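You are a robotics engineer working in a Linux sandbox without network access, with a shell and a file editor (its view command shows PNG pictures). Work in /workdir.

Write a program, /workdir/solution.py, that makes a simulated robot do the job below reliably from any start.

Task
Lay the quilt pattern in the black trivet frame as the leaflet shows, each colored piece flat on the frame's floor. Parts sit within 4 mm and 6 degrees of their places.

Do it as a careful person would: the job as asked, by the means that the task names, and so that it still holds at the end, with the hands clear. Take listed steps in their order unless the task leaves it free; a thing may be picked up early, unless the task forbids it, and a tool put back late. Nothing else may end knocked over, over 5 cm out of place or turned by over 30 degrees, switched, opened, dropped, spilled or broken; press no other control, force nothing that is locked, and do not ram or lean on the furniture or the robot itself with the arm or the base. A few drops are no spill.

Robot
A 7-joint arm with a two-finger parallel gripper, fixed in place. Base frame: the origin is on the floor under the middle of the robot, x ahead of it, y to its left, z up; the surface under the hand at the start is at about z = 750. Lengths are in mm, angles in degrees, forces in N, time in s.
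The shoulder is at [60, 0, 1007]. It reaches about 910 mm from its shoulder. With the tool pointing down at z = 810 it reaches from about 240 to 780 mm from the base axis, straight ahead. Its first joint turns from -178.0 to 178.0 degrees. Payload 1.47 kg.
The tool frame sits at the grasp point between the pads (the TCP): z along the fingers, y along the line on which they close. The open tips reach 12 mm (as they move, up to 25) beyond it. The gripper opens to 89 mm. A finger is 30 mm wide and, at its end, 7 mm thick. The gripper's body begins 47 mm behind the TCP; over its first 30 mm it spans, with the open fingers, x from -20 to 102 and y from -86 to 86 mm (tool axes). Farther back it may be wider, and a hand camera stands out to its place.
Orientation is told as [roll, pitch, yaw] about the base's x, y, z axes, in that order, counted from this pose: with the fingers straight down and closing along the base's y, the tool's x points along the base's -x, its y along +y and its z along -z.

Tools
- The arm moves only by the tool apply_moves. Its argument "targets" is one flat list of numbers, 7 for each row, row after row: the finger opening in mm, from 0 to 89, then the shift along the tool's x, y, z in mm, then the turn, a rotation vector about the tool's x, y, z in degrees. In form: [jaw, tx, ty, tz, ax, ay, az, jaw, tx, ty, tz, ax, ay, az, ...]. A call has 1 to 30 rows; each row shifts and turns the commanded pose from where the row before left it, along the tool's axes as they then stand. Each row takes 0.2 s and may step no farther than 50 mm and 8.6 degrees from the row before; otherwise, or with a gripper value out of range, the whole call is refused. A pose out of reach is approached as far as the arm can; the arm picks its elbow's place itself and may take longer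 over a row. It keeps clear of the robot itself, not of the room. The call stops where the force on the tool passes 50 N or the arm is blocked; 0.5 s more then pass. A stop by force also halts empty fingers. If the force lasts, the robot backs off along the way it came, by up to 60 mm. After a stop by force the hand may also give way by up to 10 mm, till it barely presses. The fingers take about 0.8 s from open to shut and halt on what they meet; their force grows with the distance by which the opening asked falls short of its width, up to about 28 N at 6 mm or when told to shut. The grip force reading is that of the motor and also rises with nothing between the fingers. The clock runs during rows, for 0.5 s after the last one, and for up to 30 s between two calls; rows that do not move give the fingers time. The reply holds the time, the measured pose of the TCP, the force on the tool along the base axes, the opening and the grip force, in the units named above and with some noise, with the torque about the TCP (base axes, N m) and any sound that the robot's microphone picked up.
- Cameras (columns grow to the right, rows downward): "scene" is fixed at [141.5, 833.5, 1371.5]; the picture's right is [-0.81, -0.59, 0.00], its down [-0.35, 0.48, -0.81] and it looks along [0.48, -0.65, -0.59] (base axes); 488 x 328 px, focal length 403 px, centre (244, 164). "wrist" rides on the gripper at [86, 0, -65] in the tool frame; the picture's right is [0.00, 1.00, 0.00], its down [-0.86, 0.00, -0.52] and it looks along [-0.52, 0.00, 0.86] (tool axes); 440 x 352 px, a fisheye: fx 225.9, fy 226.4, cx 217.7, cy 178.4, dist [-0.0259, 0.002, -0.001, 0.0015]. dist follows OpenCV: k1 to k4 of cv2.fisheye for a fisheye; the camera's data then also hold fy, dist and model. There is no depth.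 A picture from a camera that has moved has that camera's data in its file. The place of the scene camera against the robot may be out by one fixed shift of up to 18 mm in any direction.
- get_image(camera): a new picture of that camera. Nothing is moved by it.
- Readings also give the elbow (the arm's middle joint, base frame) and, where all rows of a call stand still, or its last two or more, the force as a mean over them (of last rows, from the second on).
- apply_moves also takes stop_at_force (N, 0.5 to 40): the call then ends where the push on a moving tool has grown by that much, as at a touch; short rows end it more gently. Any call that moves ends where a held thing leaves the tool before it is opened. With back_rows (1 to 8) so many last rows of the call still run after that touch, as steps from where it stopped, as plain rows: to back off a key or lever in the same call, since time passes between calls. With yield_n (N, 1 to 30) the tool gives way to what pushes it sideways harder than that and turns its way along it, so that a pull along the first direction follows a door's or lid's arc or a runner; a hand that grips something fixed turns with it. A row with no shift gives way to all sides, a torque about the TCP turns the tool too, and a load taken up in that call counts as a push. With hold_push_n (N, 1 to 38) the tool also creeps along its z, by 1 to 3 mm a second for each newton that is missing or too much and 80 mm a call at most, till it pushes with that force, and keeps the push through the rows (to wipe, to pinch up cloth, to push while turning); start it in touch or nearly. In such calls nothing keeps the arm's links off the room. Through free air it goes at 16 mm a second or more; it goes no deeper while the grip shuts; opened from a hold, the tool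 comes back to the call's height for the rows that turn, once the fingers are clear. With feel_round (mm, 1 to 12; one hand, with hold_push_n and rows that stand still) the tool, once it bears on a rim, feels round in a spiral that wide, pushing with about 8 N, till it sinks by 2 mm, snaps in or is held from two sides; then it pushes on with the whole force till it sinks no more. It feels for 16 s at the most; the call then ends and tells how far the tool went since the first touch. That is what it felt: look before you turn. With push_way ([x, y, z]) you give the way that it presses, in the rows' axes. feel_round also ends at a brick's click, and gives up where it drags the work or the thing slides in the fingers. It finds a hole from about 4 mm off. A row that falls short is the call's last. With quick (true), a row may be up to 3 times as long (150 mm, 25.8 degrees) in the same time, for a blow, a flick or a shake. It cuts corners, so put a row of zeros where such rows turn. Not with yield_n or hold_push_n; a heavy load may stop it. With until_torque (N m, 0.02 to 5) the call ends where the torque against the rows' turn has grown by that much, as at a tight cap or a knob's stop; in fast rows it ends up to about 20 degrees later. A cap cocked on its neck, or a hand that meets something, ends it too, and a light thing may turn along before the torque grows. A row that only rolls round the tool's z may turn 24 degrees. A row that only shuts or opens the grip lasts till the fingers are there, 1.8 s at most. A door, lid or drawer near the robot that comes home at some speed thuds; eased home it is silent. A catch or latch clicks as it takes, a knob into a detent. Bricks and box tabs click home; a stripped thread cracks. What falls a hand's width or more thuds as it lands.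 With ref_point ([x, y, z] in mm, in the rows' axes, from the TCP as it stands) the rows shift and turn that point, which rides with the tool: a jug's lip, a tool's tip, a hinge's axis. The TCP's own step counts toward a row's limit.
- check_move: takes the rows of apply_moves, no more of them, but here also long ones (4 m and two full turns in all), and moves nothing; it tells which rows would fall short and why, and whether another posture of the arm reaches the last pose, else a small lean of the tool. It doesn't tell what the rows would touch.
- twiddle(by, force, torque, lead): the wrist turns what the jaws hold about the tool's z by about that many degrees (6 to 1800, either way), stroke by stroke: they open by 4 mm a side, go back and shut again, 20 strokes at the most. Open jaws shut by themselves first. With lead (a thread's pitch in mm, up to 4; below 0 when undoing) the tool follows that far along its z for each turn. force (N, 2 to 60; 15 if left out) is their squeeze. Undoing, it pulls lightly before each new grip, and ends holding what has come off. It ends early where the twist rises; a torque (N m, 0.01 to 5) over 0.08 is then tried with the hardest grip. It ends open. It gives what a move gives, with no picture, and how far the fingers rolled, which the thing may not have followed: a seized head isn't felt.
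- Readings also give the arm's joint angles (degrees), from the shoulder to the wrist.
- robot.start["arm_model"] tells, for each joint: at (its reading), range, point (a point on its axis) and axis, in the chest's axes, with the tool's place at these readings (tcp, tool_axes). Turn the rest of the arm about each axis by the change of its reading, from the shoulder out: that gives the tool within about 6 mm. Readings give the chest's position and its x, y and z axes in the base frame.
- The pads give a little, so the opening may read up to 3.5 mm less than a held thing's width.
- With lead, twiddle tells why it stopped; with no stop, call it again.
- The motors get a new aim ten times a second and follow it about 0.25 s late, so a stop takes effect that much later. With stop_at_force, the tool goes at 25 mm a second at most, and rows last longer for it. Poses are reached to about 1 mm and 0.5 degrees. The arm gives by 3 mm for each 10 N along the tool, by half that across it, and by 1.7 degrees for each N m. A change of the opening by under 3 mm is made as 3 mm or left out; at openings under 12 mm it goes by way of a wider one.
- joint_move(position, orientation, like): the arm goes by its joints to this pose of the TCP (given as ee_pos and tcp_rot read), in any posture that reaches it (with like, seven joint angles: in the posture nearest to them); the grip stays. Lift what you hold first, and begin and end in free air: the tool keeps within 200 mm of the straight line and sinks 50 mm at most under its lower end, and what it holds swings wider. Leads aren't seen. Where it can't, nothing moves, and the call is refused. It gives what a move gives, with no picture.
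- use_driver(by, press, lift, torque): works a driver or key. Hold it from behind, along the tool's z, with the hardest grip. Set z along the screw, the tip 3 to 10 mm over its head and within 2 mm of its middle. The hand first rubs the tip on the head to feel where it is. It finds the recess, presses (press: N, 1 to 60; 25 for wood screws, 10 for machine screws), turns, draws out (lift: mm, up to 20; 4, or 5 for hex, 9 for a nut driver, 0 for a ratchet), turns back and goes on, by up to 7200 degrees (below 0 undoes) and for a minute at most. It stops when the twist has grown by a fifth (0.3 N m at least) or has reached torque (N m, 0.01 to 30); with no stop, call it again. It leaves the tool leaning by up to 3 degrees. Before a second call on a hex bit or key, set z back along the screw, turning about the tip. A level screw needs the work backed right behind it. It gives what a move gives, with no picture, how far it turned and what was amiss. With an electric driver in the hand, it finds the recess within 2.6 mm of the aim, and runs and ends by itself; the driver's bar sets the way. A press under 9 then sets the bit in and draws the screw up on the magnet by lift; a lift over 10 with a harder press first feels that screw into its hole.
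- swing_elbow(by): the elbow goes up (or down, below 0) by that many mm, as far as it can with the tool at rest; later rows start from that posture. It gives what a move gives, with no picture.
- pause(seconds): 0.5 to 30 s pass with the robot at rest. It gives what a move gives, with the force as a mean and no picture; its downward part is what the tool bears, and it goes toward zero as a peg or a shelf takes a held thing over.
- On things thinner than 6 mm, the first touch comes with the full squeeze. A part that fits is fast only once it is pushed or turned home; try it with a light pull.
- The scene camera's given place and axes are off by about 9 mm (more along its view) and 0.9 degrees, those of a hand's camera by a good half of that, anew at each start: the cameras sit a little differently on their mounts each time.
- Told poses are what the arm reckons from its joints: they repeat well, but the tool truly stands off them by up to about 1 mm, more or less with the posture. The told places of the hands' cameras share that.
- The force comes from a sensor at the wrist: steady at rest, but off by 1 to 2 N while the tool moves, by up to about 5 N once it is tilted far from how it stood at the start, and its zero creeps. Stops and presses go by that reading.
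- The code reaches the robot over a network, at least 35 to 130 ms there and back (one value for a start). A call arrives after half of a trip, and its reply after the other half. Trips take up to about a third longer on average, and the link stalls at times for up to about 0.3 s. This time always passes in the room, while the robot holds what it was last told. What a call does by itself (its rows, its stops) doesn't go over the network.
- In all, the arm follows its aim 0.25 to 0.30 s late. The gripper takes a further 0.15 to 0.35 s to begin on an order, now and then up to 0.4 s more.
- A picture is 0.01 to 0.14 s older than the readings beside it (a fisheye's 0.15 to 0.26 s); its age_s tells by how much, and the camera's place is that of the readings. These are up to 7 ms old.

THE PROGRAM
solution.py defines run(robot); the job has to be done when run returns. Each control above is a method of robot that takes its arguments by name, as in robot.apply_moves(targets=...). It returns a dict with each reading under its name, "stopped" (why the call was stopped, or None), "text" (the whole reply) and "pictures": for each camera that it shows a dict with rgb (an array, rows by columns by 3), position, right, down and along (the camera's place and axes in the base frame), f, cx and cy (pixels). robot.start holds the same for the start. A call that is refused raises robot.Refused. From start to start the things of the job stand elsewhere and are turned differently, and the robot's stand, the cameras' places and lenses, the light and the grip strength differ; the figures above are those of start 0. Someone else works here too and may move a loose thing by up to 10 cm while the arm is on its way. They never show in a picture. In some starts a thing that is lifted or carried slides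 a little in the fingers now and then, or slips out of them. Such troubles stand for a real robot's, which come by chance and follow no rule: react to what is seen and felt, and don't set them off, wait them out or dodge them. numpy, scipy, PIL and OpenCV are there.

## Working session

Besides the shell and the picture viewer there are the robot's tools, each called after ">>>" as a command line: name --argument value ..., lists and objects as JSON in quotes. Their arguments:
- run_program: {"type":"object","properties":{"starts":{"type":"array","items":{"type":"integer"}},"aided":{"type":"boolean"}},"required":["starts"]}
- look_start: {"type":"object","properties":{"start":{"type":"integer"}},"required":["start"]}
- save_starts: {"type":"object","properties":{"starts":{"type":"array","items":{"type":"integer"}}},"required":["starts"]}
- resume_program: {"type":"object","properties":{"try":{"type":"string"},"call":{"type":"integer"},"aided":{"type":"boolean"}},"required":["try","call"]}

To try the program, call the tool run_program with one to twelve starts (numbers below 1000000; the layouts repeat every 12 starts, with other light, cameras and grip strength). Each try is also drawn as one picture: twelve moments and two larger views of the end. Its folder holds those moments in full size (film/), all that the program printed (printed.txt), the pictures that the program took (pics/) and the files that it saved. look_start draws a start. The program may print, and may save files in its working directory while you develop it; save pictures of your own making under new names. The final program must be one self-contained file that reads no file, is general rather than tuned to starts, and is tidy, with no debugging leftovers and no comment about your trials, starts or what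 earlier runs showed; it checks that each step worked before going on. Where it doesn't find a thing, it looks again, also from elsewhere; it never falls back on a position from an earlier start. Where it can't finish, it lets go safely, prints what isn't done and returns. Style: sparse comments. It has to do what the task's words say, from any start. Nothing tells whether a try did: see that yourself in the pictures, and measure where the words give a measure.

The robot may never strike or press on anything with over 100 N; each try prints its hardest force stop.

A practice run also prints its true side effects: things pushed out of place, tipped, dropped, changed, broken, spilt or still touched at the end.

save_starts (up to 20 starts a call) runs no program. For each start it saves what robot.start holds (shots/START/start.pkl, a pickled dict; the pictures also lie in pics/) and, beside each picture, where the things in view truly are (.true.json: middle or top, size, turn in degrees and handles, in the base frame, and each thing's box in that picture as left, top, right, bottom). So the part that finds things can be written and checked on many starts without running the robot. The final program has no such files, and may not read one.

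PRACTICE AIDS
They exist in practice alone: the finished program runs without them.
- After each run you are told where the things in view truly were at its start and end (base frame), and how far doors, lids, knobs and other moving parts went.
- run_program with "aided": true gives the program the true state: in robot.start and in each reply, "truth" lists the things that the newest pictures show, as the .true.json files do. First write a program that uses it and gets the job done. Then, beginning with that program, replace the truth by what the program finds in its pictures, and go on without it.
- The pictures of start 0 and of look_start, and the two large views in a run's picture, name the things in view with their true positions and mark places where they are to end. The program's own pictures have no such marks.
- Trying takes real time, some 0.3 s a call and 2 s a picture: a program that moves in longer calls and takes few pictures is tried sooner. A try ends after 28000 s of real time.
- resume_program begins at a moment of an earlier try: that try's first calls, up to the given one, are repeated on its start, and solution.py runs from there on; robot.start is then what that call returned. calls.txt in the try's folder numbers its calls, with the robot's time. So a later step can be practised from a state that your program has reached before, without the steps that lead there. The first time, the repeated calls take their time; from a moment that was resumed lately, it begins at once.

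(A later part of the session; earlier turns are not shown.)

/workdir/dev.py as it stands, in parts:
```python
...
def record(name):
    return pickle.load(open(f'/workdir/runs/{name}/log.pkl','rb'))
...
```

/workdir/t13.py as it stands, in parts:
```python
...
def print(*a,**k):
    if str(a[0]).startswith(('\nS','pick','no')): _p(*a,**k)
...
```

```bash
cd /workdir && cat src/b_eye.py && cat mk.py rep.py ed.py t16.py && ls runs
```

```text
def tool_axes(reading):
    return Rotation.from_euler("xyz", reading["tcp_rot"], degrees=True).as_matrix() @ DOWN


def picture_axes(picture):
    u, _, vt = np.linalg.svd(np.array([picture[k] for k in ("right", "down", "along")], float).T)
    return u @ vt


class Camera:
    """The fisheye on the hand; `error` corrects its stated mount (mm, degrees)."""

    def __init__(self, start):
        picture, R = start["pictures"]["wrist"], tool_axes(start)
        self.at = R.T @ (np.array(picture["position"]) - start["ee_pos"])
        self.axes = R.T @ picture_axes(picture)
        self.error = np.zeros(6)
        self.f = np.array([picture["f"], picture["fy"]])
        self.middle = np.array([picture["cx"], picture["cy"]])
        self.dist = np.array(picture["dist"], float)
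        self.size = np.array(picture["rgb"].shape[1::-1])
        pixels = np.stack(np.meshgrid(*map(np.arange, self.size)), -1)
        xy = (pixels - self.middle) / self.f
        r = np.maximum(np.linalg.norm(xy, axis=-1), 1e-9)
        angles = np.linspace(0, 1.4, 300)
        theta = np.interp(r, self.bend(angles), angles)
        self.rays = np.dstack([xy * (np.sin(theta) / r)[..., None], np.cos(theta)])
        self.lit = np.linalg.norm(pixels - self.size / 2, axis=-1) < 0.535 * self.size[0]

    def bend(self, theta):
        return theta * np.polyval([*self.dist[::-1], 1], theta ** 2)

    def pixels(self, q):
        r = np.maximum(np.hypot(q[..., 0], q[..., 1]), 1e-9)
        theta = np.minimum(np.arctan2(r, q[..., 2]), 1.4)
        return q[..., :2] * (self.bend(theta) / r)[..., None] * self.f + self.middle


# Per colour: (hue, saturation) from a lit top to a shaded side, spread, and brightness against the table's.
PALETTE = {
    "purple": ((-62, 0.09), (-57, 0.24), 0.020, (0.0, 1.4)),
    "orange": ((54, 0.20), (56, 0.43), 0.020, (0.15, 2.0)),
    "green": ((155, 0.075), (136, 0.26), 0.022, (0.0, 1.4)),
    "cream": ((73, 0.058), (68, 0.12), 0.012, (0.3, 3.0)),
    "blue": ((-108, 0.11), (-104, 0.33), 0.020, (0.0, 1.4)),
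    "pink": ((20, 0.08), (30, 0.19), 0.014, (0.3, 3.0)),
    "teal": ((-146, 0.08), (-149, 0.27), 0.020, (0.0, 1.4)),
    "yellow": ((77, 0.17), (74, 0.39), 0.022, (0.15, 2.4)),
    "red": ((32, 0.22), (35, 0.58), 0.020, (0.0, 1.2)),
    "board": ((46, 0.06), (48, 0.15), 0.014, (0.0, 0.8)),
    "grey": ((-125, 0.012), (55, 0.02), 0.013, (0.0, 3.0)),
}
COLOURS = list(PALETTE)


def colour_labels(shot):
    """Each pixel's colour and brightness, with the grey table as the reference for white."""
    rgb = cv2.GaussianBlur(shot.rgb, (0, 0), 0.8) + 0.5
    coarse = np.s_[::4, ::4]
    seen, spots = cv2.blur(rgb, (5, 5))[coarse].reshape(-1, 3), shot.on_plane(TABLE, coarse).reshape(-1, 3)
    cast = np.log(seen[:, [0, 2]] / seen[:, 1:2])
    ok = shot.sees(spots) & (np.hypot(spots[:, 0] - 550, spots[:, 1] - 90) < 480) & (spots[:, 0] < 800)
    ok &= (np.abs(cast) < 0.22).all(1) & (seen.max(1) < 245)
    white = np.full(3, 110.0)
    if ok.sum() > 30:
        ok &= seen[:, 1] > 0.6 * np.percentile(seen[ok, 1], 90)
        white = np.exp(np.insert(np.median(cast[ok], 0), 1, 0)) * np.median(seen[ok, 1])
    r, g, b = np.moveaxis(rgb / white.astype(np.float32), -1, 0)
    total = r + g + b
    u, v, light = (r - g) / total / 2 ** 0.5, (r + g - 2 * b) / total / 6 ** 0.5, total / 3
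    grain = (0.35 / rgb.mean(2)) ** 2
    costs = []
    for *ends, spread, (dim, bright) in PALETTE.values():
        (u0, v0), (u1, v1) = [(s * float(np.cos(np.radians(h))), s * float(np.sin(np.radians(h)))) for h, s in ends]
        du, dv = u1 - u0, v1 - v0
        t = np.clip(((u - u0) * du + (v - v0) * dv) / (du * du + dv * dv), 0, 1)
        off = (u - u0 - t * du) ** 2 + (v - v0 - t * dv) ** 2
        costs.append(off / (spread ** 2 + grain) + ((light - np.clip(light, dim, bright)) / 0.08) ** 2)
    return np.where(shot.camera.lit, np.argmin(costs, 0), -1).astype(np.int8), light


class Shot:
    """One picture of the hand camera with the pose that it was taken from."""

    def __init__(self, camera, picture, reading):
        self.camera = camera
        self.rgb = picture["rgb"].astype(np.float32)
        self.p = np.array(reading["ee_pos"], float)
        self.R = picture_axes(picture) @ camera.axes.T
        self.jaw = reading["gripper_width"]
        self.hand = [b.carried(self.p, self.R) for b in hand_boxes(self.jaw)]
        self.grey = self.rgb.mean(2)
        self.masked_for = self.free = None
        self.labels, self.light = colour_labels(self)

    def mask(self, colour):
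        return self.labels == COLOURS.index(colour)

    @property
    def eye(self):
        return self.p + self.R @ (self.camera.at + self.camera.error[:3])

    @property
    def axes(self):
        return self.R @ self.camera.axes @ turn(self.camera.error[3:])

    @property
    def unmasked(self):
        """Every third pixel's freedom from the hand and the lens's rim."""
        if self.masked_for is not self.camera.error:
            rays = self.camera.rays[1::3, 1::3]
            free = self.sees(self.eye + rays.reshape(-1, 3) @ self.axes.T * 400)
            self.masked_for, self.free = self.camera.error, free.reshape(rays.shape[:2]).astype(np.float32)
        return self.free

    def project(self, points):
        return self.camera.pixels((points - self.eye) @ self.axes)

    def on_plane(self, z, where=np.s_[:]):
        d = self.camera.rays[where] @ self.axes.T
        return self.eye + d * ((z - self.eye[2]) / np.minimum(d[..., 2:], -1e-3))

    def sees(self, points, others=(), margin=1.5, border=4):
        uv, size, eye = self.project(points), self.camera.size, self.eye
        ok = ((uv > border) & (uv < size - 1 - border)).all(-1)
        ok &= np.linalg.norm(uv - size / 2, axis=-1) < 0.535 * size[0] - border
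        for box in [b.grown(margin) for b in self.hand] + list(others):
            ok[ok] = ~box.blocks(eye, points[ok])
        return ok


def sample(image, uv):
    uv = np.asarray(uv, np.float32)
    if uv.size == 0:
        return np.zeros(uv.shape[:-1] + image.shape[2:], np.float32)
    grid = uv if uv.ndim == 3 else uv[:, None]
    if len(grid) > 30000:
        return np.concatenate([sample(image, part) for part in np.array_split(uv, 2)])
    values = cv2.remap(image, grid, None, cv2.INTER_LINEAR, borderMode=cv2.BORDER_REPLICATE)
    return values.reshape(uv.shape[:-1] + image.shape[2:])


def normals(shot, points, along, outward):
    """Pixels of edge points, and the edge's normal in the picture on the `outward` side."""
    uv = shot.project(points)
    t = unit(shot.project(points + 0.3 * along) - uv)
    n = np.stack([t[:, 1], -t[:, 0]], -1)
    side = ((shot.project(points + 0.3 * outward) - uv) * n).sum(-1)
    return uv, n * np.where(side < 0, -1, 1)[:, None]


def profiles(image, uv, n, steps):
    line = uv[:, None] + n[:, None] * steps[:, None]
    t = np.stack([-n[:, 1], n[:, 0]], -1)[:, None]
    return sum(sample(image, line + k * t) for k in (-1.5, -0.5, 0.5, 1.5)) / 4


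def peak(strength, steps, weight):
    """Place and height of each row's best local maximum."""
    a, b, c = strength[:, :-2], strength[:, 1:-1], strength[:, 2:]
    score = np.where((b >= a) & (b > c), b * weight[..., 1:-1], 0)
    rows, k = np.arange(len(b)), score.argmax(1)
    a, b, c = a[rows, k], b[rows, k], c[rows, k]
    shift = np.clip(0.5 * (a - c) / np.minimum(a - 2 * b + c, -1e-6), -1, 1)
    return steps[k + 1] + shift * (steps[1] - steps[0]), np.where(score[rows, k] > 0, b, 0)


def slope(profile):
    """Smoothed change per pixel along profiles sampled at half pixels; three samples shorter at each end."""
    p = profile
    return (p[:, 6:] - p[:, :-6] + 2 * (p[:, 5:-1] - p[:, 1:-5]) + 1.5 * (p[:, 4:-2] - p[:, 2:-4])) / 8.5


class Marks:
    """Edge points of a model (in its own axes) with the pixels where a picture shows them."""

    def __init__(self, shot, points, uv, n, weight):
        self.shot, self.points, self.uv, self.n, self.weight = shot, points, uv, n, weight

    def misses(self, box):
        return ((self.shot.project(box.world(self.points)) - self.uv) * self.n).sum(-1)


def robust_step(misses, weight, prior, sigma, scale):
    """One reweighted Gauss-Newton step; `prior` is how far the state is from its expected value."""
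    count = len(sigma)
    r = misses(np.zeros(count))
    J = np.stack([(misses(0.02 * e) - r) / 0.02 for e in np.eye(count)], -1)
    d, stiff = np.zeros(count), 1 / np.asarray(sigma, float) ** 2
    for _ in range(5):
        w = weight / (1 + ((r + J @ d) / scale) ** 2) ** 2
        H = (J.T * w) @ J + np.diag(stiff)
        d = -np.linalg.solve(H, J.T @ (w * r) + stiff * prior)
    return d, np.sqrt(np.diag(np.linalg.inv(H)))


def box_edges(box, shot):
    """Points on a box's visible edges: place, direction, outward side, on the outline or not, narrowest face (px)."""
    eye, rows = box.local(shot.eye), []
    for k in range(3):
        a, b = (k + 1) % 3, (k + 2) % 3
        A, B, T = np.eye(3)[[a, b, k]]
        t = np.linspace(-1, 1, int(np.clip(box.half[k] / 2, 4, 16)))[:, None] * (box.half[k] - 2.2)
        for sa, sb in ((1, 1), (1, -1), (-1, 1), (-1, -1)):
            shows_a, shows_b = sa * eye[a] > box.half[a], sb * eye[b] > box.half[b]
            if shows_a or shows_b:
                da, db = A * sa * box.half[a], B * sb * box.half[b]
                across = [-2 * db if shows_a else -2 * da, -2 * da if shows_b else -2 * db]
                out = A * sa if shows_a and shows_b else A * sa + B * sb
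                rest = np.r_[T, out, across[0], across[1], shows_a != shows_b]
                ray = np.abs(eye - da - db)
                normal = unit(A * sa + B * sb if shows_a and shows_b else A * sa * ray[b] + B * sb * ray[a])
                rounded = da + db + 0.9 * normal - (A * sa + B * sb)
                rows.append(np.c_[rounded + t * T, np.tile(rest, (len(t), 1))])
    rows = np.vstack(rows) if rows else np.zeros((0, 16))
    points = box.world(rows[:, :3])
    uv, n = normals(shot, points, rows[:, 3:6] @ box.R.T, rows[:, 6:9] @ box.R.T)
    widths = [np.abs(((shot.project(points + rows[:, k:k + 3] @ box.R.T) - uv) * n).sum(1)) for k in (9, 12)]
    return rows[:, :3], uv, n, rows[:, 15] > 0, np.minimum(*widths)


def unobscured(shot, points, uv, n, others):
    """Edge points that are seen with some room on both sides of the edge."""
    step = (shot.axes[:, :2] @ n.T).T * (np.linalg.norm(points - shot.eye, axis=1) * 3 / shot.camera.f[0])[:, None]
    points = points + 3 * unit(shot.eye - points)
    seen = shot.sees(np.vstack([points + step, points - step]), others, margin=1.0)
    return seen[:len(uv)] & seen[len(uv):]


def piece_marks(shot, box, colour, others, reach):
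    """Beyond a reach of 3 px the outline is sought in the colour labels, within it in the picture's edges."""
    points, uv, n, outline, width = box_edges(box, shot)
    ok = unobscured(shot, box.world(points), uv, n, others) & (outline if reach > 3 else outline | (width > 3))
    points, uv, n, outline, width = points[ok], uv[ok], n[ok], outline[ok], width[ok]
    steps = np.arange(-reach - 2, reach + 2.1, 0.5)
    near = np.exp(-0.5 * (steps[3:-3] / (0.6 * reach)) ** 2)
    if not len(points):
        return Marks(shot, points, uv, n, np.zeros(0))
    if reach > 3:
        inside = cv2.blur(shot.mask(colour).astype(np.float32), (3, 3))
        shift, height = peak(-slope(profiles(inside, uv, n, steps)), steps[3:-3], near)
        weight = (height > 0.12) * 1.0
    else:
        change = slope(profiles(shot.rgb, uv, n, steps))
        grey = change.mean(-1, keepdims=True)
        strength = np.linalg.norm(grey + 2.0 * (change - grey), axis=-1)
        shift, height = peak(strength, steps[3:-3], near)
        weight = np.clip((height - 3) / 12, 0, 1) * np.where((width > 0.8) & (width < 3), 0.15, 1)
    return Marks(shot, points, uv + n * shift[:, None], n, weight)


def fit_box(box, colour, shots, others, sigma, reaches=(9, 6, 4, 2.5, 2, 1.5), expected=None):
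    """Fits a piece to the pictures; sigma is the play of its place and turn along its own axes."""
    expected = expected or box
    others = [o for o in others if o.distance(box.c) < box.half.max() + 40]
    for reach in reaches:
        marks = [piece_marks(shot, box, colour, others, reach) for shot in shots]
        weight = np.concatenate([m.weight for m in marks])
        if np.count_nonzero(weight) < 6:
            return box, 0.0
        step, _ = robust_step(lambda d: np.concatenate([m.misses(box.stepped(d)) for m in marks]),
                              weight, box.offset_from(expected), sigma, max(0.8, 0.6 * reach))
        box = box.stepped(step)
    misses = np.concatenate([m.misses(box) for m in marks])
    return box, float(np.mean((weight > 0) * np.exp(-0.5 * (misses / 0.6) ** 2)))


def overlap(box, colour, shots, others):
    """Shares of the box's image that show the colour, and of the colour around it that the box leaves out."""
    hit = area = stray = 0
    others = [o for o in others if o.distance(box.c) < box.half.max() + 50]
    for shot in shots:
        uv = shot.project(box.world(np.vstack([SIGNS, SIGNS * [0, 1, 1]]) * (box.half + 7)))
        lo, hi = [np.clip(e, 0, shot.camera.size).astype(int) for e in (uv.min(0), uv.max(0) + 1)]
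        where, eye = np.s_[lo[1]:hi[1]:2, lo[0]:hi[0]:2], shot.eye
        rays = shot.camera.rays[where].reshape(-1, 3) @ shot.axes.T
        ok = (box.grown(7).entry(eye, rays) < np.inf) & shot.camera.lit[where].ravel()
        rays, shown = rays[ok], shot.mask(colour)[where].ravel()[ok]
        depth = box.grown(-1).entry(eye, rays)
        inner, outer = depth < np.inf, box.grown(1.5).entry(eye, rays) == np.inf
        for other in [b.grown(1.5) for b in shot.hand] + [o.grown(0.5) for o in others]:
            meets = other.entry(eye, rays)
            inner &= meets > depth
            if other.half.max() < 80:
                outer &= meets == np.inf
        hit, area, stray = hit + np.sum(inner & shown), area + np.sum(inner), stray + np.sum(outer & shown)
    return hit / max(area, 8), stray / max(hit, 1)
import sys,re
from dev import build
parts, *extra = sys.argv[1:]
text = build(*([] if parts in ('all', 'final') else parts))
if parts == 'final': text = re.sub(r'(?m)^ *log\(.*\n', '', text)
open('solution.py', 'w').write(text + ''.join(open(f).read() for f in extra))
import sys,glob,re
for d in sorted(glob.glob(f'runs/{sys.argv[1]}_start*'),key=lambda d:int(d.split('start')[1])):
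    try: T=open(d+'/debug.txt').read()
    except OSError: print(d,'no debug'); continue
    print('==',d,'laid',len(re.findall(r'laid .* True',T)),'picks',T.count('pick '),'sweeps?',end=' ')
    print(re.findall(r'calibrated (\d\.\d\d)',T), 'min frame', min(re.findall(r'frame (\d\.\d\d)',T),default=None))
    cur=''
    for l in T.split('\n'):
        l=re.sub(r'  frame \d\.\d\d \[[^\]]*\] \S+?(?=  |$|[a-zA-Z])','',l)
        m=re.match(r'pick (\w+ \d+)',l)
        if m: cur=m.group(1)
        if re.search(r'laid .* False|SHOVE|CAUGHT|LOST|NO PRESS|blocked|set down True|REFUSED',l) or re.search(r'width (0\.0|[1-9]\.\d) ',l) or (len(sys.argv)>2 and re.search(sys.argv[2],l)): print('  ',cur,'|',l.strip()[:130])
def sub(path, a, b):
    path='/workdir/src/'+[f for f in __import__('os').listdir('/workdir/src') if f.startswith(path)][0]
    s=open(path).read(); assert s.count(a)==1,(path,a,s.count(a)); open(path,'w').write(s.replace(a,b))
def cut(path, a, b, new):
    path='/workdir/src/'+[f for f in __import__('os').listdir('/workdir/src') if f.startswith(path)][0]
    s=open(path).read(); i=s.index(a); j=s.index(b,i) if b else len(s); open(path,'w').write(s[:i]+new+s[j:])
from dev import *
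import sys
L=record(sys.argv[1])
for i,(n,kw,r) in enumerate(L):
    st=r.get('stopped')
    if st and 'changed by as much' not in st:
        p=[x for x in L[:i] if 'ee_pos' in x[2]][-1][2]
        print(i,r['clock'],st[:150]);print('   from',p['ee_pos'],p['tcp_rot'],p['gripper_width'],p['joint angles'],'\n   to',r['ee_pos'],r['tcp_rot'],r['gripper_width'],r['contact_force'],r['moment'],r['joint angles'],r['elbow'],{k:v for k,v in kw.items() if k!='targets'});print(np.reshape(kw['targets'],(-1,7))[:3],len(kw['targets'])//7)
002_start1
003_start0
004_start0
006_start0
006_start1
006_start10
006_start11
006_start2
006_start3
006_start4
006_start5
006_start6
006_start7
006_start8
006_start9
007_start1
007_start2
007_start8
008_start1
009_start1
010_start1
011_start0
012_start0
013_start0
014_start0
015_start0
016_start0
016_start1
017_start2
017_start3
017_start4
017_start5
017_start6
```

```bash
cd /workdir && python3 rep.py 017 && python3 t16.py 017_start5 && grep -n -B3 -A6 "width 0.0" runs/017_start5/debug.txt | cut -c1-220 | head -60; cat dev.py rec.py
```

```text
== runs/017_start2 laid 17 picks 22 sweeps? ['0.90'] min frame 0.65
   purple 152 | laid purple 152 mm piece False score 1.82 along 0.4 across 1.1 twist 0.8 open 2.1 top -0.2 t 126.7
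   green 104 | laid green 104 mm piece False score 1.62 along -0.0 across 1.2 twist -1.3 open 2.4 top -0.1 t 367.0
   blue 88 | set down True [ 386. -125.  784.] [ 0.4 -0.4  0.1] [0.4, -0.1, -0.2] [-14.3, -0.9, -6.8, 154.1, -0.1, 26.4, -0.3]
   yellow 24 | set down True [389. 149. 779.] [ 0.5  1.1 -0.7] [-0.1, 0.2, 0.3] [52.8, 19.0, -5.8, 135.1, -47.0, 61.8, 62.7]
== runs/017_start3 laid 17 picks 23 sweeps? ['0.86'] min frame 0.72
   purple 152 | set down True [369. 222. 779.] [ 0.7  1.5 -0.8] [0.2, 1.6, 2.2] [-8.9, 22.4, 23.6, 132.8, 41.7, 57.3, -56.7]
   purple 136 | laid purple 136 mm piece False score 1.78 along 1.6 across 0.8 twist -0.8 open 1.8 top -0.4 t 196.6
   cream 104 | width 0.0 err [0.6 1.7 3.5] [0.3, -0.4, 0.6] held [36.6 -0.  30.8]
   cream 104 | width 0.0 err [-0.3  1.4  2.5] [-0.1, 0.2, 3.8] held [16.7 -0.  29.8]
   teal 56 | SHOVE teal 40 mm piece
   teal 40 | set down True [342. 255. 779.] [ 0.7 -0.3 -1. ] [-1.1, -3.3, 1.0] [62.8, 21.1, 1.1, 131.6, -49.5, 63.6, 62.7]
== runs/017_start4 laid 17 picks 20 sweeps? ['0.87'] min frame 0.73
   green 104 | laid green 104 mm piece False score 1.64 along -0.0 across 0.8 twist -0.9 open 1.6 top 0.1 t 357.3
   green 104 | laid green 104 mm piece False score 1.65 along -0.0 across 2.8 twist -0.4 open 3.2 top 0.3 t 377.4
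   pink 72 | set down True [428.  97. 779.] [-0.   0.6 -0.6] [0.1, -0.6, 0.1] [-22.6, 21.3, 16.2, 132.7, 44.3, 59.0, -58.7]
== runs/017_start5 laid 17 picks 24 sweeps? ['0.86'] min frame 0.76
   orange 136 | laid orange 136 mm piece False score 1.70 along -0.1 across 2.9 twist -2.2 open 5.5 top -0.4 t 225.4
   green 104 | SHOVE cream 104 mm piece
   teal 40 | width 0.0 err [0.1 0.  2. ] [0.5, 0.4, -0.3] held [-0.1 -0.  30.6]
   teal 40 | width 0.0 err [-0.   0.5  2.1] [1.0, 0.4, 1.7] held [-6.1  0.  30.1]
   teal 40 | set down True [361. 271. 784.] [0.4 0.3 0.3] [0.5, 0.2, -0.4] [49.3, 8.0, -7.1, 142.3, 1.6, 29.7, -1.5]
   yellow 40 | LOST at [ 735. -137.  801.] 915.9
== runs/017_start6 laid 17 picks 27 sweeps? ['0.88'] min frame 0.73
   purple 136 | laid purple 136 mm piece False score 1.74 along -0.6 across 2.1 twist -2.0 open 4.5 top -0.2 t 172.1
   green 104 | laid green 104 mm piece False score 1.70 along 0.0 across 2.3 twist -2.5 open 4.6 top -0.0 t 386.4
   yellow 40 | set down True [358. -41. 779.] [ 1.1  0.2 -0.6] [0.7, -0.8, 0.2] [29.5, 12.1, -11.4, 145.7, -44.7, 60.1, 66.1]
   yellow 24 | set down True [342. 254. 784.] [-0.3  0.6  0.1] [1.2, 0.2, -1.0] [73.0, 4.4, -30.3, 148.0, 4.8, 27.8, -3.3]
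669 810.9 stopped in row 1: the force on the tool passed its limit at 55 N (the readings are from after the stop); the commanded pose is now the measured one
   from [469.6, 472.3, 787.0] [0.0, 0.1, -167.6] 26.8 [64.8, 43.9, -20.4, 86.9, 17.8, 52.4, 26.4] 
   to [469.6, 472.7, 788.6] [0.0, 0.0, -167.6] 0.0 [0.5, 0.4, -0.3] [-0.06, 0.1, 0.02] [64.8, 43.8, -20.4, 86.7, 17.7, 52.6, 26.4] [178.1, 208.1, 1184.2] {}
[[0. 0. 0. 0. 0. 0. 0.]] 1
681 823.0 stopped in row 1: the force on the tool passed its limit at 50 N (the readings are from after the stop); the commanded pose is now the measured one
   from [480.5, 469.4, 784.2] [0.0, 0.1, -175.5] 22.8 [64.1, 45.3, -21.1, 85.1, 18.6, 53.0, 33.0] 
   to [480.9, 469.6, 786.5] [0.0, 0.1, -175.6] 0.0 [1.0, 0.4, 1.7] [0.0, 0.08, 0.01] [64.2, 45.1, -21.2, 85.1, 18.6, 53.2, 33.1] [183.0, 210.1, 1179.0] {}
[[0. 0. 0. 0. 0. 0. 0.]] 1
758 914.8 stopped in row 1: the held thing left the tool; the commanded pose is now the measured one
   from [734.0, -136.8, 797.5] [-0.3, 14.9, 170.6] 14.4 [2.7, 45.7, -18.2, 86.1, 22.2, 36.4, -15.6] 
   to [734.6, -136.8, 801.3] [-0.3, 15.0, 170.6] 0.0 [0.2, 0.6, -0.4] [-0.07, 0.05, -0.01] [2.8, 45.4, -18.3, 86.1, 22.1, 36.7, -15.5] [303.8, -5.1, 1176.9] {}
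[[  0.     3.65  -0.06 -13.46   0.     0.     0.  ]
 [  0.     3.65  -0.06 -13.46   0.     0.     0.  ]] 2
187-  frame 0.77 [-0.5 -0.3] 0.05  laid teal 56 mm piece True score 1.65 along -0.8 across -0.4 twist 0.3 open -0.2 top -0.5 t 799.4
188-   see teal 40 mm piece 1.67 (array([469.5, 472.7, 758. ]), 12, 90) [1.67, 1.67]
189-pick teal 40 mm piece true False True lean [-0.  0.  0.] 143 jaw 27 fill 1.00 0.00
190:  width 0.0 err [0.1 0.  2. ] [0.5, 0.4, -0.3] held [-0.1 -0.  30.6]
191-   see teal 40 mm piece 1.79 (array([474.9, 468.6, 756.3]), -176, 0) [1.79, 0.81]
192-pick teal 40 mm piece true False True lean [ 0.  0. -0.] 136 jaw 23 fill 1.00 0.00
193:  width 0.0 err [-0.   0.5  2.1] [1.0, 0.4, 1.7] held [-6.1  0.  30.1]
194-   see teal 40 mm piece 1.76 (array([475.2, 470. , 756.4]), -179, 0) [1.76, 1.76]
195-pick teal 40 mm piece true False True lean [ 0.  0. -0.] 312 jaw 30 fill 1.00 0.00
196-  width 15.6 err [ 0.7 -0.3 -0.4] [0.4, 0.5, 0.0] held [-5.3  0.  27.7]
197-  set down True [361. 271. 784.] [0.4 0.3 0.3] [0.5, 0.2, -0.4] [49.3, 8.0, -7.1, 142.3, 1.6, 29.7, -1.5]
198-   see teal 40 mm piece 1.83 (array([358.4, 268.1, 756.4]), 42, 0) [1.83, 1.82]
199-pick teal 40 mm piece true True True lean [ 0.  0. -0.] 180 jaw 30 fill 1.00 0.00
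import pickle,glob,numpy as np,cv2
np.set_printoptions(precision=2,suppress=True,linewidth=200)
def build(*parts):
    return ''.join(open(f).read() for f in sorted(glob.glob('/workdir/src/*.py')) if not parts or f.split('/')[-1][0] in parts)
def load(s,run='006'):
    L=pickle.load(open(f'/workdir/runs/{run}_start{s}/log.pkl','rb'))
    out=[];last=None;truth=None
    for t,r in L:
        if t=='truth': truth=r; continue
        if 'ee_pos' in r: last=r
        elif 'pictures' in r and 'wrist' in r['pictures']: out.append((t,r['pictures']['wrist'],last,r.get('truth')))
    return out,truth
def record(name):
    return pickle.load(open(f'/workdir/runs/{name}/log.pkl','rb'))
def things(r):
    t=r.get('truth') or []
    return t['things'] if isinstance(t,dict) else t
def pictures(L):
    out=[];last=L[0][2]
    for i,(n,kw,r) in enumerate(L):
        if 'ee_pos' in r: last=r
        if n=='get_image' and 'wrist' in r['pictures']: out.append((i,r['pictures']['wrist'],last,things(r)))
    return out
def overlay(shot,boxes,centre,size=60,zoom=5,marks=(),gamma=.8):
    u=np.clip(shot.project(np.array(centre,float)).round().astype(int)-size,0,shot.camera.size-2*size)
    im=(np.clip(shot.rgb[u[1]:u[1]+2*size,u[0]:u[0]+2*size,::-1]/255,0,1)**gamma*255).astype(np.uint8)
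    im=cv2.resize(im,None,fx=zoom,fy=zoom,interpolation=cv2.INTER_CUBIC)
    px=lambda uv:np.round(((uv-u+.5)*zoom-.5)*16).astype(np.int32)
    for b in boxes:
        C=b.corners();e=b.local(shot.eye)
        for i in range(8):
            for k,bit in enumerate((4,2,1)):
                if not i&bit:
                    sg=[1 if i&q else -1 for q in (4,2,1)]
                    if any(sg[a]*e[a]>b.half[a] for a in range(3) if a!=k):
                        cv2.polylines(im,[px(shot.project(np.linspace(C[i],C[i|bit],12)))],False,(255,255,255),1,cv2.LINE_AA,4)
    for m in marks:
        for uv,w in zip(m.uv,m.weight): cv2.circle(im,tuple(px(uv)),32,(0,255,0) if w>.5 else (0,0,255),-1,cv2.LINE_AA,4)
    return im
def sheet(ims,cols,path='v/a.png'):
    ims=list(ims)+[ims[0]*0]*(-len(ims)%cols)
    cv2.imwrite(path,np.vstack([np.hstack(ims[k:k+cols]) for k in range(0,len(ims),cols)]))


import pickle as _pk, zlib as _z
class _Rec:
    def __init__(s, robot):
        s.r, s.start, s.Refused, s.log = robot, robot.start, robot.Refused, [('start', {}, dict(robot.start))]
    def __getattr__(s, name):
        def call(**kw):
            out = getattr(s.r, name)(**kw)
            s.log.append((name, kw, dict(out)))
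            return out
        return call
    def save(s):
        _pk.dump(s.log, open('log.pkl', 'wb'))
_run = run
_lines = []
def log(*a, end='\n'):
    _lines.append(' '.join(map(str, a)) + end)
def run(robot):
    r = _Rec(robot)
    try:
        _run(r)
    finally:
        r.save()
        open('debug.txt', 'w').write(''.join(_lines))
```

```bash
cd /workdir && grep -h "  width" runs/01[67]_start*/debug.txt | cut -c1-140 | head -130
```

```text
  width 15.6 err [-0.4 -0.2 -0.2] [-0.1, -0.5, 0.2] held [-0.4  0.  22.4]
  width 15.6 err [-0.   0.1  0.2] [0.0, -0.8, -0.1] held [-0.  -0.  22.8]
  width 15.6 err [-0.1 -0.4 -0.8] [-0.7, -0.5, 0.3] held [-0.4 -0.  21.8]
  width 15.6 err [-0.3 -0.  -0.4] [-0.6, -0.6, 0.0] held [ 0.   0.  22.2]
  width 15.6 err [ 0.7 -0.2 -0.4] [-0.4, -0.5, 0.1] held [ 0.1 -0.  22.2]
  width 15.6 err [ 0.2 -0.2 -0.1] [-0.1, -0.4, 0.4] held [18.2 -0.  22.4]
  width 15.6 err [-0.6 -0.7  0.7] [-0.3, 0.0, -0.1] held [-10.4  -0.   24. ]
  width 15.6 err [0.5 0.1 0.5] [-0.4, -0.3, 0.0] held [-0.4  0.  23.2]
  width 15.6 err [0.  0.2 0.2] [-0.2, 0.4, 0.8] held [-25.7  -0.   13.3]
  width 15.6 err [ 0.3 -0.2 -0.3] [-0.4, -0.6, 0.3] held [-0.4 -0.  22.3]
  width 15.6 err [-0.2  0.1 -1.1] [-0.4, -0.5, 0.1] held [ 0.3 -0.  21.5]
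  width 15.6 err [ 0.1 -0.1 -0.1] [-0.3, -0.7, 0.4] held [ 0.  -0.  22.5]
  width 15.6 err [-0.   0.4  0.2] [-0.6, -0.6, 0.6] held [-0.5 -0.  22.8]
  width 15.6 err [-0.2  0.6 -0.3] [-0.5, -0.7, 0.4] held [ 0.6 -0.  22.4]
  width 15.6 err [0.1 0.  0.3] [-0.4, -0.5, 0.3] held [-11.5  -0.   23. ]
  width 15.6 err [-0.1  0.8 -0.2] [-0.6, -1.4, 0.2] held [-0.6 -0.  22.4]
  width 15.6 err [ 1.  -0.4  0.1] [-0.7, -1.1, -0.1] held [-1.   0.  22.7]
  width 0.0 err [ 0.   0.3 -0. ] [-0.5, -1.1, -0.2] held [ 0.2 -0.  27.1]
  width 15.6 err [-0.6 -0.2  0.1] [-0.6, -1.2, 0.1] held [ 0.2  0.  27.2]
  width 15.6 err [ 0.3  0.1 -0.2] [-0.6, -1.0, 0.6] held [-0.2 -0.  26.9]
  width 15.6 err [ 0.3  0.3 -0.4] [-0.3, -0.6, 0.1] held [-0.2  0.  26.7]
  width 23.6 err [ 0.4  0.9 -0.1] [0.1, -0.4, 0.1] held [-11.8   0.   24.1]
  width 23.6 err [-1.  -0.   0.2] [-0.1, -0.9, 0.5] held [-0.4 -0.  27.3]
  width 15.6 err [ 1.  -0.4 -0.2] [-0.1, -0.2, -0.3] held [ 0.4 -0.  22.4]
  width 15.6 err [ 0.1 -0.1  0.1] [-0.1, -0.3, 0.0] held [-0.1  0.  22.7]
  width 15.6 err [-0.   0.1  0.4] [0.1, -0.2, 0.1] held [ 0.1 -0.  23. ]
  width 15.6 err [-0.8 -0.8 -0.9] [0.0, -0.1, -0.2] held [ 0.9  0.  21.6]
  width 15.6 err [ 0.1 -0.4  0.3] [-0.2, -0.2, 0.2] held [ 0.2 -0.  22.9]
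  width 15.6 err [-0.3 -0.5  0.2] [0.1, 0.2, 0.0] held [18.5  0.  22.7]
  width 15.6 err [ 0.1 -0.1  0.3] [0.2, 0.2, 0.0] held [ 0.1 -0.  22.9]
  width 16.1 err [-0.2  0.   0.2] [0.2, 0.2, 0.6] held [-11.5   0.   22.9]
  width 15.6 err [-0.4 -0.4 -0.5] [0.0, 0.2, 0.1] held [ 0.1 -0.  22.1]
  width 15.6 err [0.5 0.3 0.1] [-0.3, 0.3, 0.1] held [-0.4  0.  22.7]
  width 15.6 err [ 0.2 -0.6 -0.3] [-0.2, 0.2, 0.2] held [ 0.4 -0.  22.3]
  width 15.6 err [ 0.4 -0.3  0.1] [-0.1, 0.3, 0.0] held [ 0.2 -0.  22.8]
  width 15.6 err [ 0.1 -0.1 -0.5] [-0.1, 0.4, -0.1] held [ 0.1 -0.  22.1]
  width 55.7 err [0.3 1.1 0.2] [0.0, 0.5, 0.1] held [-11.    0.   19.6]
  width 15.6 err [-0.4 -0.1 -0.1] [-0.3, 0.2, 0.2] held [ 0.4  0.  22.5]
  width 15.6 err [-0.1 -0.2  0.4] [-0.4, 0.3, 0.1] held [ 0.1 -0.  23. ]
  width 12.7 err [ 0.3 -0.1  0.5] [-0.4, 0.3, 0.3] held [-0.1  0.  29.1]
  width 15.6 err [-0.3 -0.4  0.2] [-0.5, 0.7, 0.2] held [ 0.2 -0.  27.3]
  width 15.6 err [ 0.5 -0.1 -0. ] [-0.5, 0.4, 0.0] held [ 0.1 -0.  27.1]
  width 23.5 err [0.2 0.1 0.5] [-0.9, 0.4, 0.0] held [-0.1  0.  27.6]
  width 15.7 err [0.1 0.4 0. ] [0.3, 0.1, 0.0] held [-0.3 -0.  22.6]
  width 15.7 err [-0.1  0.7  1.3] [-0.2, 0.4, -0.1] held [ 0.1  0.  23.9]
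  width 15.7 err [-0.2  0.9 -0.2] [0.0, -0.2, -0.3] held [ 0.8 -0.  22.3]
  width 15.7 err [-0.6 -0.  -0.3] [0.2, -0.4, 0.2] held [ 0.   0.  25.3]
  width 15.7 err [ 0.1  0.2 -0.3] [0.0, -0.1, 0.3] held [ 0.1  0.  22.3]
  width 15.7 err [-0.4 -0.3  0.5] [-0.2, 0.2, -0.2] held [ 0.2  0.  23.1]
  width 15.7 err [-0.4 -0.6  0.5] [-0.1, 0.2, -0.1] held [18.5 -0.  23. ]
  width 15.7 err [-0.2 -0.2  0.1] [-0.2, 0.5, -0.3] held [-0.1 -0.  22.7]
  width 15.7 err [-0.8 -0.3  0.3] [0.0, -0.1, 0.3] held [30.7  0.  27.5]
  width 15.7 err [ 0.2 -0.1 -0.4] [-0.4, 0.0, -0.4] held [-0.1 -0.  22.2]
  width 15.7 err [-0.2 -0.6 -0.4] [-0.7, 0.3, -0.3] held [ 0.6  0.  22.1]
  width 15.7 err [0.1 0.1 0.5] [-0.4, 0.8, 0.0] held [-0.2  0.  23. ]
  width 16.0 err [0.1 0.2 0.3] [-0.2, 0.6, -0.2] held [-10.9   0.   23.3]
  width 15.7 err [0.5 0.  0.3] [-0.2, 0.4, -0.4] held [-0.1  0.  22.9]
  width 16.0 err [0.8 0.  0.9] [-0.4, 1.1, 1.6] held [-6.6  0.  32.2]
  width 15.7 err [-0.4 -0.2  0.5] [-0.6, 0.4, 0.1] held [ 0.4 -0.  23. ]
  width 40.3 err [-0.1  0.1 -0.5] [-0.5, 0.7, 0.0] held [-12.    0.   24.5]
  width 15.7 err [ 1.  -0.   0.6] [-0.1, 1.0, 0.1] held [-0.9 -0.  23.2]
  width 15.7 err [-0.1 -0.1 -0.1] [-0.2, 0.6, 0.3] held [ 0.1  0.  27. ]
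  width 13.1 err [0.5 0.  0.2] [-0.3, 1.0, 0.1] held [-0.4  0.  28.8]
  width 15.7 err [ 0.3 -0.4 -0.3] [-0.6, 0.7, 0.2] held [ 0.  -0.  26.8]
  width 23.7 err [ 0.1 -0.5  0.1] [-0.1, 0.9, 0.1] held [ 0.3 -0.  27.2]
  width 13.2 err [ 1.1 -0.3  0.3] [-0.3, 0.3, 0.0] held [ 0.2 -0.  28.9]
  width 15.7 err [0.  0.2 0.1] [0.0, 0.3, 0.1] held [-0.2  0.  22.7]
  width 15.7 err [ 0.6  0.1 -0.6] [0.1, 0.3, 0.2] held [ 0.2  0.  22. ]
  width 15.7 err [-0.   0.2 -0.3] [0.3, 0.5, 0.7] held [18.   0.  22.3]
  width 15.7 err [-0.1 -0.5  0. ] [0.2, 0.2, 0.3] held [ 0.5  0.  22.7]
  width 15.7 err [-0.4 -0.4 -0.3] [0.1, 0.1, 0.4] held [-0.3 -0.  22.3]
  width 15.7 err [0.5 0.1 0.4] [0.1, -0.1, -0.1] held [17.9 -0.  22.9]
  width 0.0 err [0.6 1.7 3.5] [0.3, -0.4, 0.6] held [36.6 -0.  30.8]
  width 0.0 err [-0.3  1.4  2.5] [-0.1, 0.2, 3.8] held [16.7 -0.  29.8]
  width 15.7 err [ 0.2 -0.  -0.3] [0.0, 0.3, 0.3] held [12.1  0.  25.8]
  width 15.7 err [ 0.3  0.4 -0.3] [-0.2, 0.1, 0.1] held [-0.6  0.  22.3]
  width 15.7 err [0.4 0.1 0.6] [-0.5, 0.1, 0.4] held [-0.4  0.  23.2]
  width 15.7 err [-0.2 -0.4 -0.5] [-0.5, -0.3, 0.0] held [ 0.1 -0.  22.1]
  width 15.7 err [ 0.4 -0.2 -0.2] [-0.5, -0.1, 0.3] held [ 0.1 -0.  22.5]
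  width 15.7 err [-0.1  0.1  0.1] [-0.6, -0.3, 0.1] held [-0.2  0.  22.7]
  width 15.7 err [ 0.5 -0.7 -0.2] [-0.4, -0.4, 0.2] held [-0.  -0.  22.4]
  width 15.7 err [0.2 0.3 0.3] [-0.4, -0.3, 0.2] held [-0.3 -0.  22.9]
  width 13.7 err [ 0.7 -0.2  1.7] [0.6, -0.8, 2.5] held [-18.7   0.   23.4]
  width 13.2 err [ 0.  -0.4 -0.6] [-0.4, 0.0, 0.4] held [ 0. -0. 28.]
  width 15.7 err [0.2 0.2 0. ] [-0.1, -0.1, 0.5] held [-0.2 -0.  22.6]
  width 15.7 err [ 0.2 -0.2  0. ] [-0.2, -0.1, 0.3] held [-0.4  0.  27.1]
  width 15.7 err [-0.4  0.7 -0.1] [0.0, 0.0, 0.6] held [-0.5  0.  27. ]
  width 23.5 err [ 0.1 -0.1  0.3] [-0.3, 0.0, 0.6] held [ 0.1 -0.  27.4]
  width 15.6 err [ 0.1  0.4 -0.6] [0.0, 0.1, 0.0] held [-0.4 -0.  22. ]
  width 15.6 err [-0.2  0.5  0.3] [0.2, 0.1, 0.5] held [ 0.5 -0.  22.9]
  width 15.6 err [ 0.  -0.1 -0.4] [-0.1, 0.0, -0.1] held [-0.3 -0.  22.1]
  width 15.6 err [ 0.1  0.1 -0.2] [0.0, -0.4, 0.2] held [-0.1 -0.  22.4]
  width 15.6 err [-0.1  0.2  0.7] [0.1, -0.1, 0.1] held [ 0.3  0.  23.2]
  width 15.6 err [0.7 0.3 0.2] [-0.3, 0.0, 0.0] held [-0.2 -0.  25.8]
  width 15.6 err [-0.4  0.5  0.5] [-0.6, 0.0, -0.2] held [-0.5  0.  23.1]
  width 15.6 err [0.1 0.1 0. ] [0.0, -0.1, 0.3] held [-0.2  0.  22.6]
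  width 15.6 err [ 1.  -0.4 -0.3] [0.3, -0.1, -0.3] held [-1.1  0.  22.2]
  width 15.6 err [-0.2 -0.8  0.6] [0.1, 0.0, -0.6] held [ 0.7  0.  23.2]
  width 12.8 err [-0.2 -0.5 -0.3] [0.1, 0.1, -0.2] held [ 0.3 -0.  28.3]
  width 15.6 err [-0.4  0.1  0.3] [0.1, -0.3, -0.1] held [ 0.3  0.  22.9]
  width 15.6 err [-0.5  0.2 -0.3] [-0.3, -0.3, -0.3] held [ 0.4 -0.  22.3]
  width 15.6 err [ 0.  -0.6  0.1] [0.3, -0.6, -0.2] held [ 1.8 -0.  29.7]
  width 15.6 err [ 0.1 -0.1  0. ] [0.6, -0.5, -0.3] held [-0.2 -0.  22.6]
  width 39.6 err [-0.1  0.4  0.8] [0.7, -0.1, 0.2] held [-11.1   0.   22.5]
  width 15.6 err [-0.4  0.3 -0.1] [0.2, -0.2, -0.3] held [-0.1  0.  22.5]
  width 15.6 err [ 0.1 -0.3  0.2] [0.6, -0.5, 0.5] held [ 0.1 -0.  27.3]
  width 15.6 err [0.  0.1 0.1] [0.0, -0.2, -0.1] held [-0.1  0.  27.2]
  width 23.2 err [0.1 0.1 0.1] [0.8, 0.1, -0.1] held [-0.1  0.  27.1]
  width 16.0 err [-0.  -0.2 -0. ] [0.3, 0.0, 0.3] held [ 0.  -0.  22.6]
  width 15.6 err [0.5 0.8 0.2] [0.2, 0.0, -0.2] held [-0.3  0.  22.8]
  width 15.6 err [ 0.3 -0.1 -0.2] [0.1, -0.2, -0.2] held [-0.   0.  22.4]
  width 15.6 err [-0.7 -0.  -0.5] [0.3, 0.2, 0.1] held [ 0.1  0.  22.1]
  width 15.6 err [ 0.1 -0.3 -0. ] [0.1, 0.1, -0.2] held [-0.1 -0.  22.6]
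  width 15.6 err [-0.1  0.2 -0.4] [0.1, 0.2, 0.1] held [17.9  0.  22.2]
  width 16.0 err [-0.2 -0.6 -0.2] [-0.2, 0.3, -0.1] held [ 3.6 -0.  34.3]
  width 15.6 err [0.5 0.2 0.4] [-0.1, 0.1, 0.2] held [-0.4  0.  23. ]
  width 15.6 err [-0.2  0.5 -0.3] [0.1, 0.6, 0.1] held [-0.3  0.  22.4]
  width 15.6 err [-0.1 -0.  -0.1] [0.0, 0.2, -0.1] held [ 0.1 -0.  22.5]
  width 15.6 err [0.1 0.  0.8] [-0.3, 0.2, 0.5] held [-0.1  0.  23.4]
  width 15.6 err [-0.6 -0.1 -0. ] [-0.3, 0.3, -0.1] held [-0.   0.  22.6]
  width 15.6 err [ 0.5  0.  -0. ] [0.1, -0.1, -0.2] held [-0.5 -0.  22.6]
  width 55.6 err [-0.4  0.   0.1] [0.0, 0.2, -0.3] held [-10.9  -0.   19.4]
  width 15.6 err [-0.3  0.3  0. ] [0.1, -0.1, 0.0] held [ 0.1  0.  22.6]
  width 0.0 err [0.1 0.  2. ] [0.5, 0.4, -0.3] held [-0.1 -0.  30.6]
  width 0.0 err [-0.   0.5  2.1] [1.0, 0.4, 1.7] held [-6.1  0.  30.1]
  width 15.6 err [ 0.7 -0.3 -0.4] [0.4, 0.5, 0.0] held [-5.3  0.  27.7]
  width 15.6 err [-0.5 -0.1  0.4] [0.5, 0.0, 0.0] held [ 0.4  0.  23. ]
  width 15.6 err [-0.4  0.3 -0.1] [0.0, 0.4, -0.5] held [-10.9   0.   22.7]
  width 15.6 err [ 0.   0.3 -0.1] [0.0, 0.3, -0.4] held [-12.2   0.   26. ]
  width 15.6 err [ 0.3 -0.4 -0. ] [0.1, 0.0, -0.2] held [-0.3  0.  27.1]
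```

```bash
cd /workdir && sed -n 660,686p runs/017_start5/calls.txt | cut -c1-160; python3 - <<'E'
from dev import *
L=record('017_start5')
for i in range(664,686):
    n,kw,r=L[i]
    print(i,n,r.get('clock'),r.get('ee_pos'),r.get('gripper_width'),r.get('grip_force'),r.get('contact_force'),np.reshape(kw.get('targets',[0]*7),(-1,7))[0],r.get('sound'))
print(L[669][2]['text'])
E
```

```text
660 802.6 s apply_moves
661 802.7 s get_image
662 804.2 s apply_moves
663 804.2 s get_image
664 806.0 s apply_moves
665 806.1 s get_image
666 807.1 s apply_moves
667 808.8 s apply_moves
668 809.6 s apply_moves
669 810.9 s apply_moves
670 812.2 s apply_moves
671 813.4 s apply_moves
672 814.8 s apply_moves
673 814.9 s get_image
674 816.3 s apply_moves
675 816.4 s get_image
676 818.2 s apply_moves
677 818.3 s get_image
678 819.4 s apply_moves
679 821.0 s apply_moves
680 821.8 s apply_moves
681 823.0 s apply_moves
682 824.3 s apply_moves
683 825.5 s apply_moves
684 826.9 s apply_moves
685 827.0 s get_image
686 828.5 s apply_moves
664 apply_moves 806.0 [467.7, 472.5, 822.9] 26.8 0.2 [0.4, 0.3, -0.2] [26.7  15.36 20.96  6.19 -0.   -0.    0.13] None
665 get_image None None None None None [0 0 0 0 0 0 0] None
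666 apply_moves 807.1 [467.8, 473.1, 803.7] 26.8 0.0 [0.3, 0.2, -0.4] [26.7 -0.   0.   9.5  0.   0.  -0. ] None
667 apply_moves 808.8 [467.5, 473.1, 787.0] 26.8 0.1 [0.1, 0.1, -0.4] [26.7 -0.   0.   3.4  0.   0.  -0. ] None
668 apply_moves 809.6 [469.6, 472.3, 787.0] 26.8 0.0 [0.3, 0.3, -0.4] [26.7   1.53  0.66  0.31 -0.   -0.08  0.42] None
669 apply_moves 810.9 [469.6, 472.7, 788.6] 0.0 22.2 [0.5, 0.4, -0.3] [0. 0. 0. 0. 0. 0. 0.] None
670 apply_moves 812.2 [469.8, 472.4, 788.5] 26.8 0.0 [0.5, 0.4, -0.3] [26.7  0.   0.   0.   0.   0.   0. ] None
671 apply_moves 813.4 [469.3, 472.3, 827.6] 26.8 0.1 [0.2, 0.1, -0.7] [ 26.7    0.     0.   -13.33   0.     0.    -0.  ] None
672 apply_moves 814.8 [449.9, 425.1, 834.2] 30.0 0.0 [0.2, 0.2, -0.3] [ 30.   -15.04  20.99  -3.2    0.     0.    -0.02] None
673 get_image None None None None None [0 0 0 0 0 0 0] None
674 apply_moves 816.3 [431.4, 507.2, 834.7] 30.0 0.0 [0.4, 0.3, -0.3] [ 30.     0.   -42.     0.     0.     0.    -0.14] None
675 get_image None None None None None [0 0 0 0 0 0 0] None
676 apply_moves 818.2 [481.1, 468.8, 819.9] 22.8 0.0 [0.3, 0.4, -0.2] [23.   20.17 23.98  7.28  0.   -0.    3.94] None
677 get_image None None None None None [0 0 0 0 0 0 0] None
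678 apply_moves 819.4 [481.3, 469.1, 801.0] 22.8 0.2 [0.4, 0.2, -0.1] [23.  -0.  -0.   9.5 -0.   0.   0. ] None
679 apply_moves 821.0 [481.6, 469.1, 784.3] 22.8 0.1 [0.1, 0.1, -0.1] [23.  -0.  -0.   3.4 -0.   0.   0. ] None
680 apply_moves 821.8 [480.5, 469.4, 784.2] 22.8 0.0 [0.1, 0.2, -0.3] [23.   -0.55 -0.04 -0.12  0.   -0.   -0.08] None
681 apply_moves 823.0 [480.9, 469.6, 786.5] 0.0 22.1 [1.0, 0.4, 1.7] [0. 0. 0. 0. 0. 0. 0.] None
682 apply_moves 824.3 [481.1, 469.2, 786.4] 23.1 0.1 [0.0, -0.3, 2.6] [23.  0.  0.  0.  0.  0.  0.] None
683 apply_moves 825.5 [480.4, 469.5, 825.7] 22.8 0.1 [0.4, 0.0, -0.3] [ 23.    -0.    -0.   -13.33  -0.    -0.     0.  ] None
684 apply_moves 826.9 [442.1, 508.1, 834.2] 30.0 0.1 [0.1, 0.1, -0.3] [ 30.   -18.01 -20.72  -4.28   0.    -0.05  -0.06] None
685 get_image None None None None None [0 0 0 0 0 0 0] None
clock: 810.9
ee_pos: [469.6, 472.7, 788.6]
tcp_rot: [0.0, 0.0, -167.6]
contact_force: [0.5, 0.4, -0.3]
mean force: [0.07, -0.02, 0.7]
moment: [-0.06, 0.1, 0.02]
gripper_width: 0.0
grip_force: 22.2
joint angles: [64.8, 43.8, -20.4, 86.7, 17.7, 52.6, 26.4]
elbow: [178.1, 208.1, 1184.2]
joints allow a turn about the tool's z of: [170.0, -240.0]
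chest position: [-0.2, 0.1, 1007.0]
chest axes: [[1.0, 0.0, 0.0], [0.0, 1.0, 0.0], [0.0, 0.0, 1.0]]
stops so far: 1, the hardest at 55 N
stopped in row 1: the force on the tool passed its limit at 55 N (the readings are from after the stop); the commanded pose is now the measured one
```

```bash
cd /workdir && cp solution.py keep_solution.py && cat > solution.py <<'E'
import numpy as np
def run(robot):
    def show(tag, r):
        t = r.get('truth') or []
        t = t['things'] if isinstance(t, dict) else t
        print(tag, r.get('ee_pos'), r.get('gripper_width'), r.get('grip_force'), r.get('contact_force'), r.get('stopped'), [x for x in t if 'teal' in str(x)][:1] if tag=='img' else '')
    show('img', robot.get_image(camera='wrist'))
    for jaw in (18, 14.5, 11, 8, 0):
        show(jaw, robot.apply_moves(targets=[jaw,0,0,0,0,0,0]))
    show('img', robot.get_image(camera='wrist'))
    show('lift', robot.apply_moves(targets=[0,0,0,-10,0,0,0]*3))
    show('img', robot.get_image(camera='wrist'))
E
```

```text
(no output)
```

>>> resume_program --try "017_start5" --call 668 --aided true

```text
start 5: the program ran to its end; ended at 818 s after 9 calls; force stops 0; side effects: none; picture: runs/018_start5/film.png
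truly, at the start (base frame, mm): trivet frame middle [487.0, 68.0, 756.0], turned 71.0 degrees; square inlay block middle [584.0, -325.0, 764.0], turned 2.0 degrees; short inlay log middle [503.0, 237.0, 764.0], turned -90.0 degrees; long inlay log middle [730.0, -137.0, 764.0], turned -10.0 degrees; short inlay log middle [470.0, 473.0, 758.0], turned -168.0 degrees; long inlay log middle [699.0, 399.0, 764.0], turned -90.0 degrees; short inlay log middle [660.0, -308.0, 764.0], turned -165.0 degrees; long inlay log middle [612.0, 269.0, 764.0], turned 104.0 degrees; short inlay log middle [699.0, 212.0, 764.0], turned 1.0 degrees; long inlay log middle [690.0, -204.0, 764.0], turned -90.0 degrees; short inlay log middle [650.0, 383.0, 764.0], turned -90.0 degrees; long inlay log middle [648.0, 477.0, 759.0], turned -15.0 degrees; short inlay log middle [721.0, 312.0, 764.0], turned 50.0 degrees; long inlay log middle [658.0, -80.0, 764.0], turned -174.0 degrees; short inlay log middle [552.0, 293.0, 764.0], turned -90.0 degrees; long inlay log middle [594.0, -224.0, 764.0], turned -100.0 degrees
truly, at the end (base frame, mm): trivet frame middle [487.0, 68.0, 756.0], turned 71.0 degrees; square inlay block middle [584.0, -325.0, 764.0], turned 2.0 degrees; short inlay log middle [503.0, 237.0, 764.0], turned -90.0 degrees; long inlay log middle [730.0, -137.0, 764.0], turned -10.0 degrees; short inlay log middle [473.0, 469.0, 758.0], turned -162.0 degrees; long inlay log middle [507.0, 62.0, 762.0], turned -109.0 degrees; short inlay log middle [474.0, 34.0, 762.0], turned 161.0 degrees; long inlay log middle [449.0, 73.0, 762.0], turned 71.0 degrees; short inlay log middle [490.0, 106.0, 762.0], turned -19.0 degrees; long inlay log middle [522.0, 57.0, 762.0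], turned 71.0 degrees; short inlay log middle [470.0, 19.0, 762.0], turned 161.0 degrees; long inlay log middle [434.0, 78.0, 762.0], turned 71.0 degrees; short inlay log middle [496.0, 121.0, 762.0], turned -19.0 degrees; long inlay log middle [537.0, 52.0, 762.0], turned -109.0 degrees; short inlay log middle [465.0, 4.0, 762.0], turned 161.0 degrees; long inlay log middle [419.0, 83.0, 762.0], turned 71.0 degrees
img None None None None None []
18 [469.7, 472.5, 787.0] 17.9 0.0 [0.4, 0.4, -0.3] None 
14.5 [469.7, 472.5, 787.0] 14.8 0.1 [0.2, 0.3, -0.3] None 
11 [470.9, 473.2, 790.5] 10.8 0.0 [-0.6, 0.7, 2.1] stopped in row 1: the held thing left the tool; the commanded pose is now the measured one 
8 [471.0, 472.9, 790.0] 8.1 0.1 [0.0, 0.3, 1.5] None 
0 [470.7, 472.7, 789.8] 0.0 21.9 [0.3, 0.1, -0.1] None 
img None None None None None []
lift [470.9, 472.9, 820.0] 0.0 21.3 [0.1, 0.3, -0.2] None 
img None None None None None []
```

```bash
cd /workdir && cat > solution.py <<'E'
import numpy as np
def run(robot):
    def show(tag, r):
        print(tag, r.get('ee_pos'), r.get('gripper_width'), r.get('grip_force'), r.get('contact_force'), r.get('stopped'))
    for jaw in (14.7, 0):
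        show(jaw, robot.apply_moves(targets=[jaw,0,0,0,0,0,0]))
    show('lift', robot.apply_moves(targets=[0,0,0,-10,0,0,0]*3))
E
```

```text
(no output)
```

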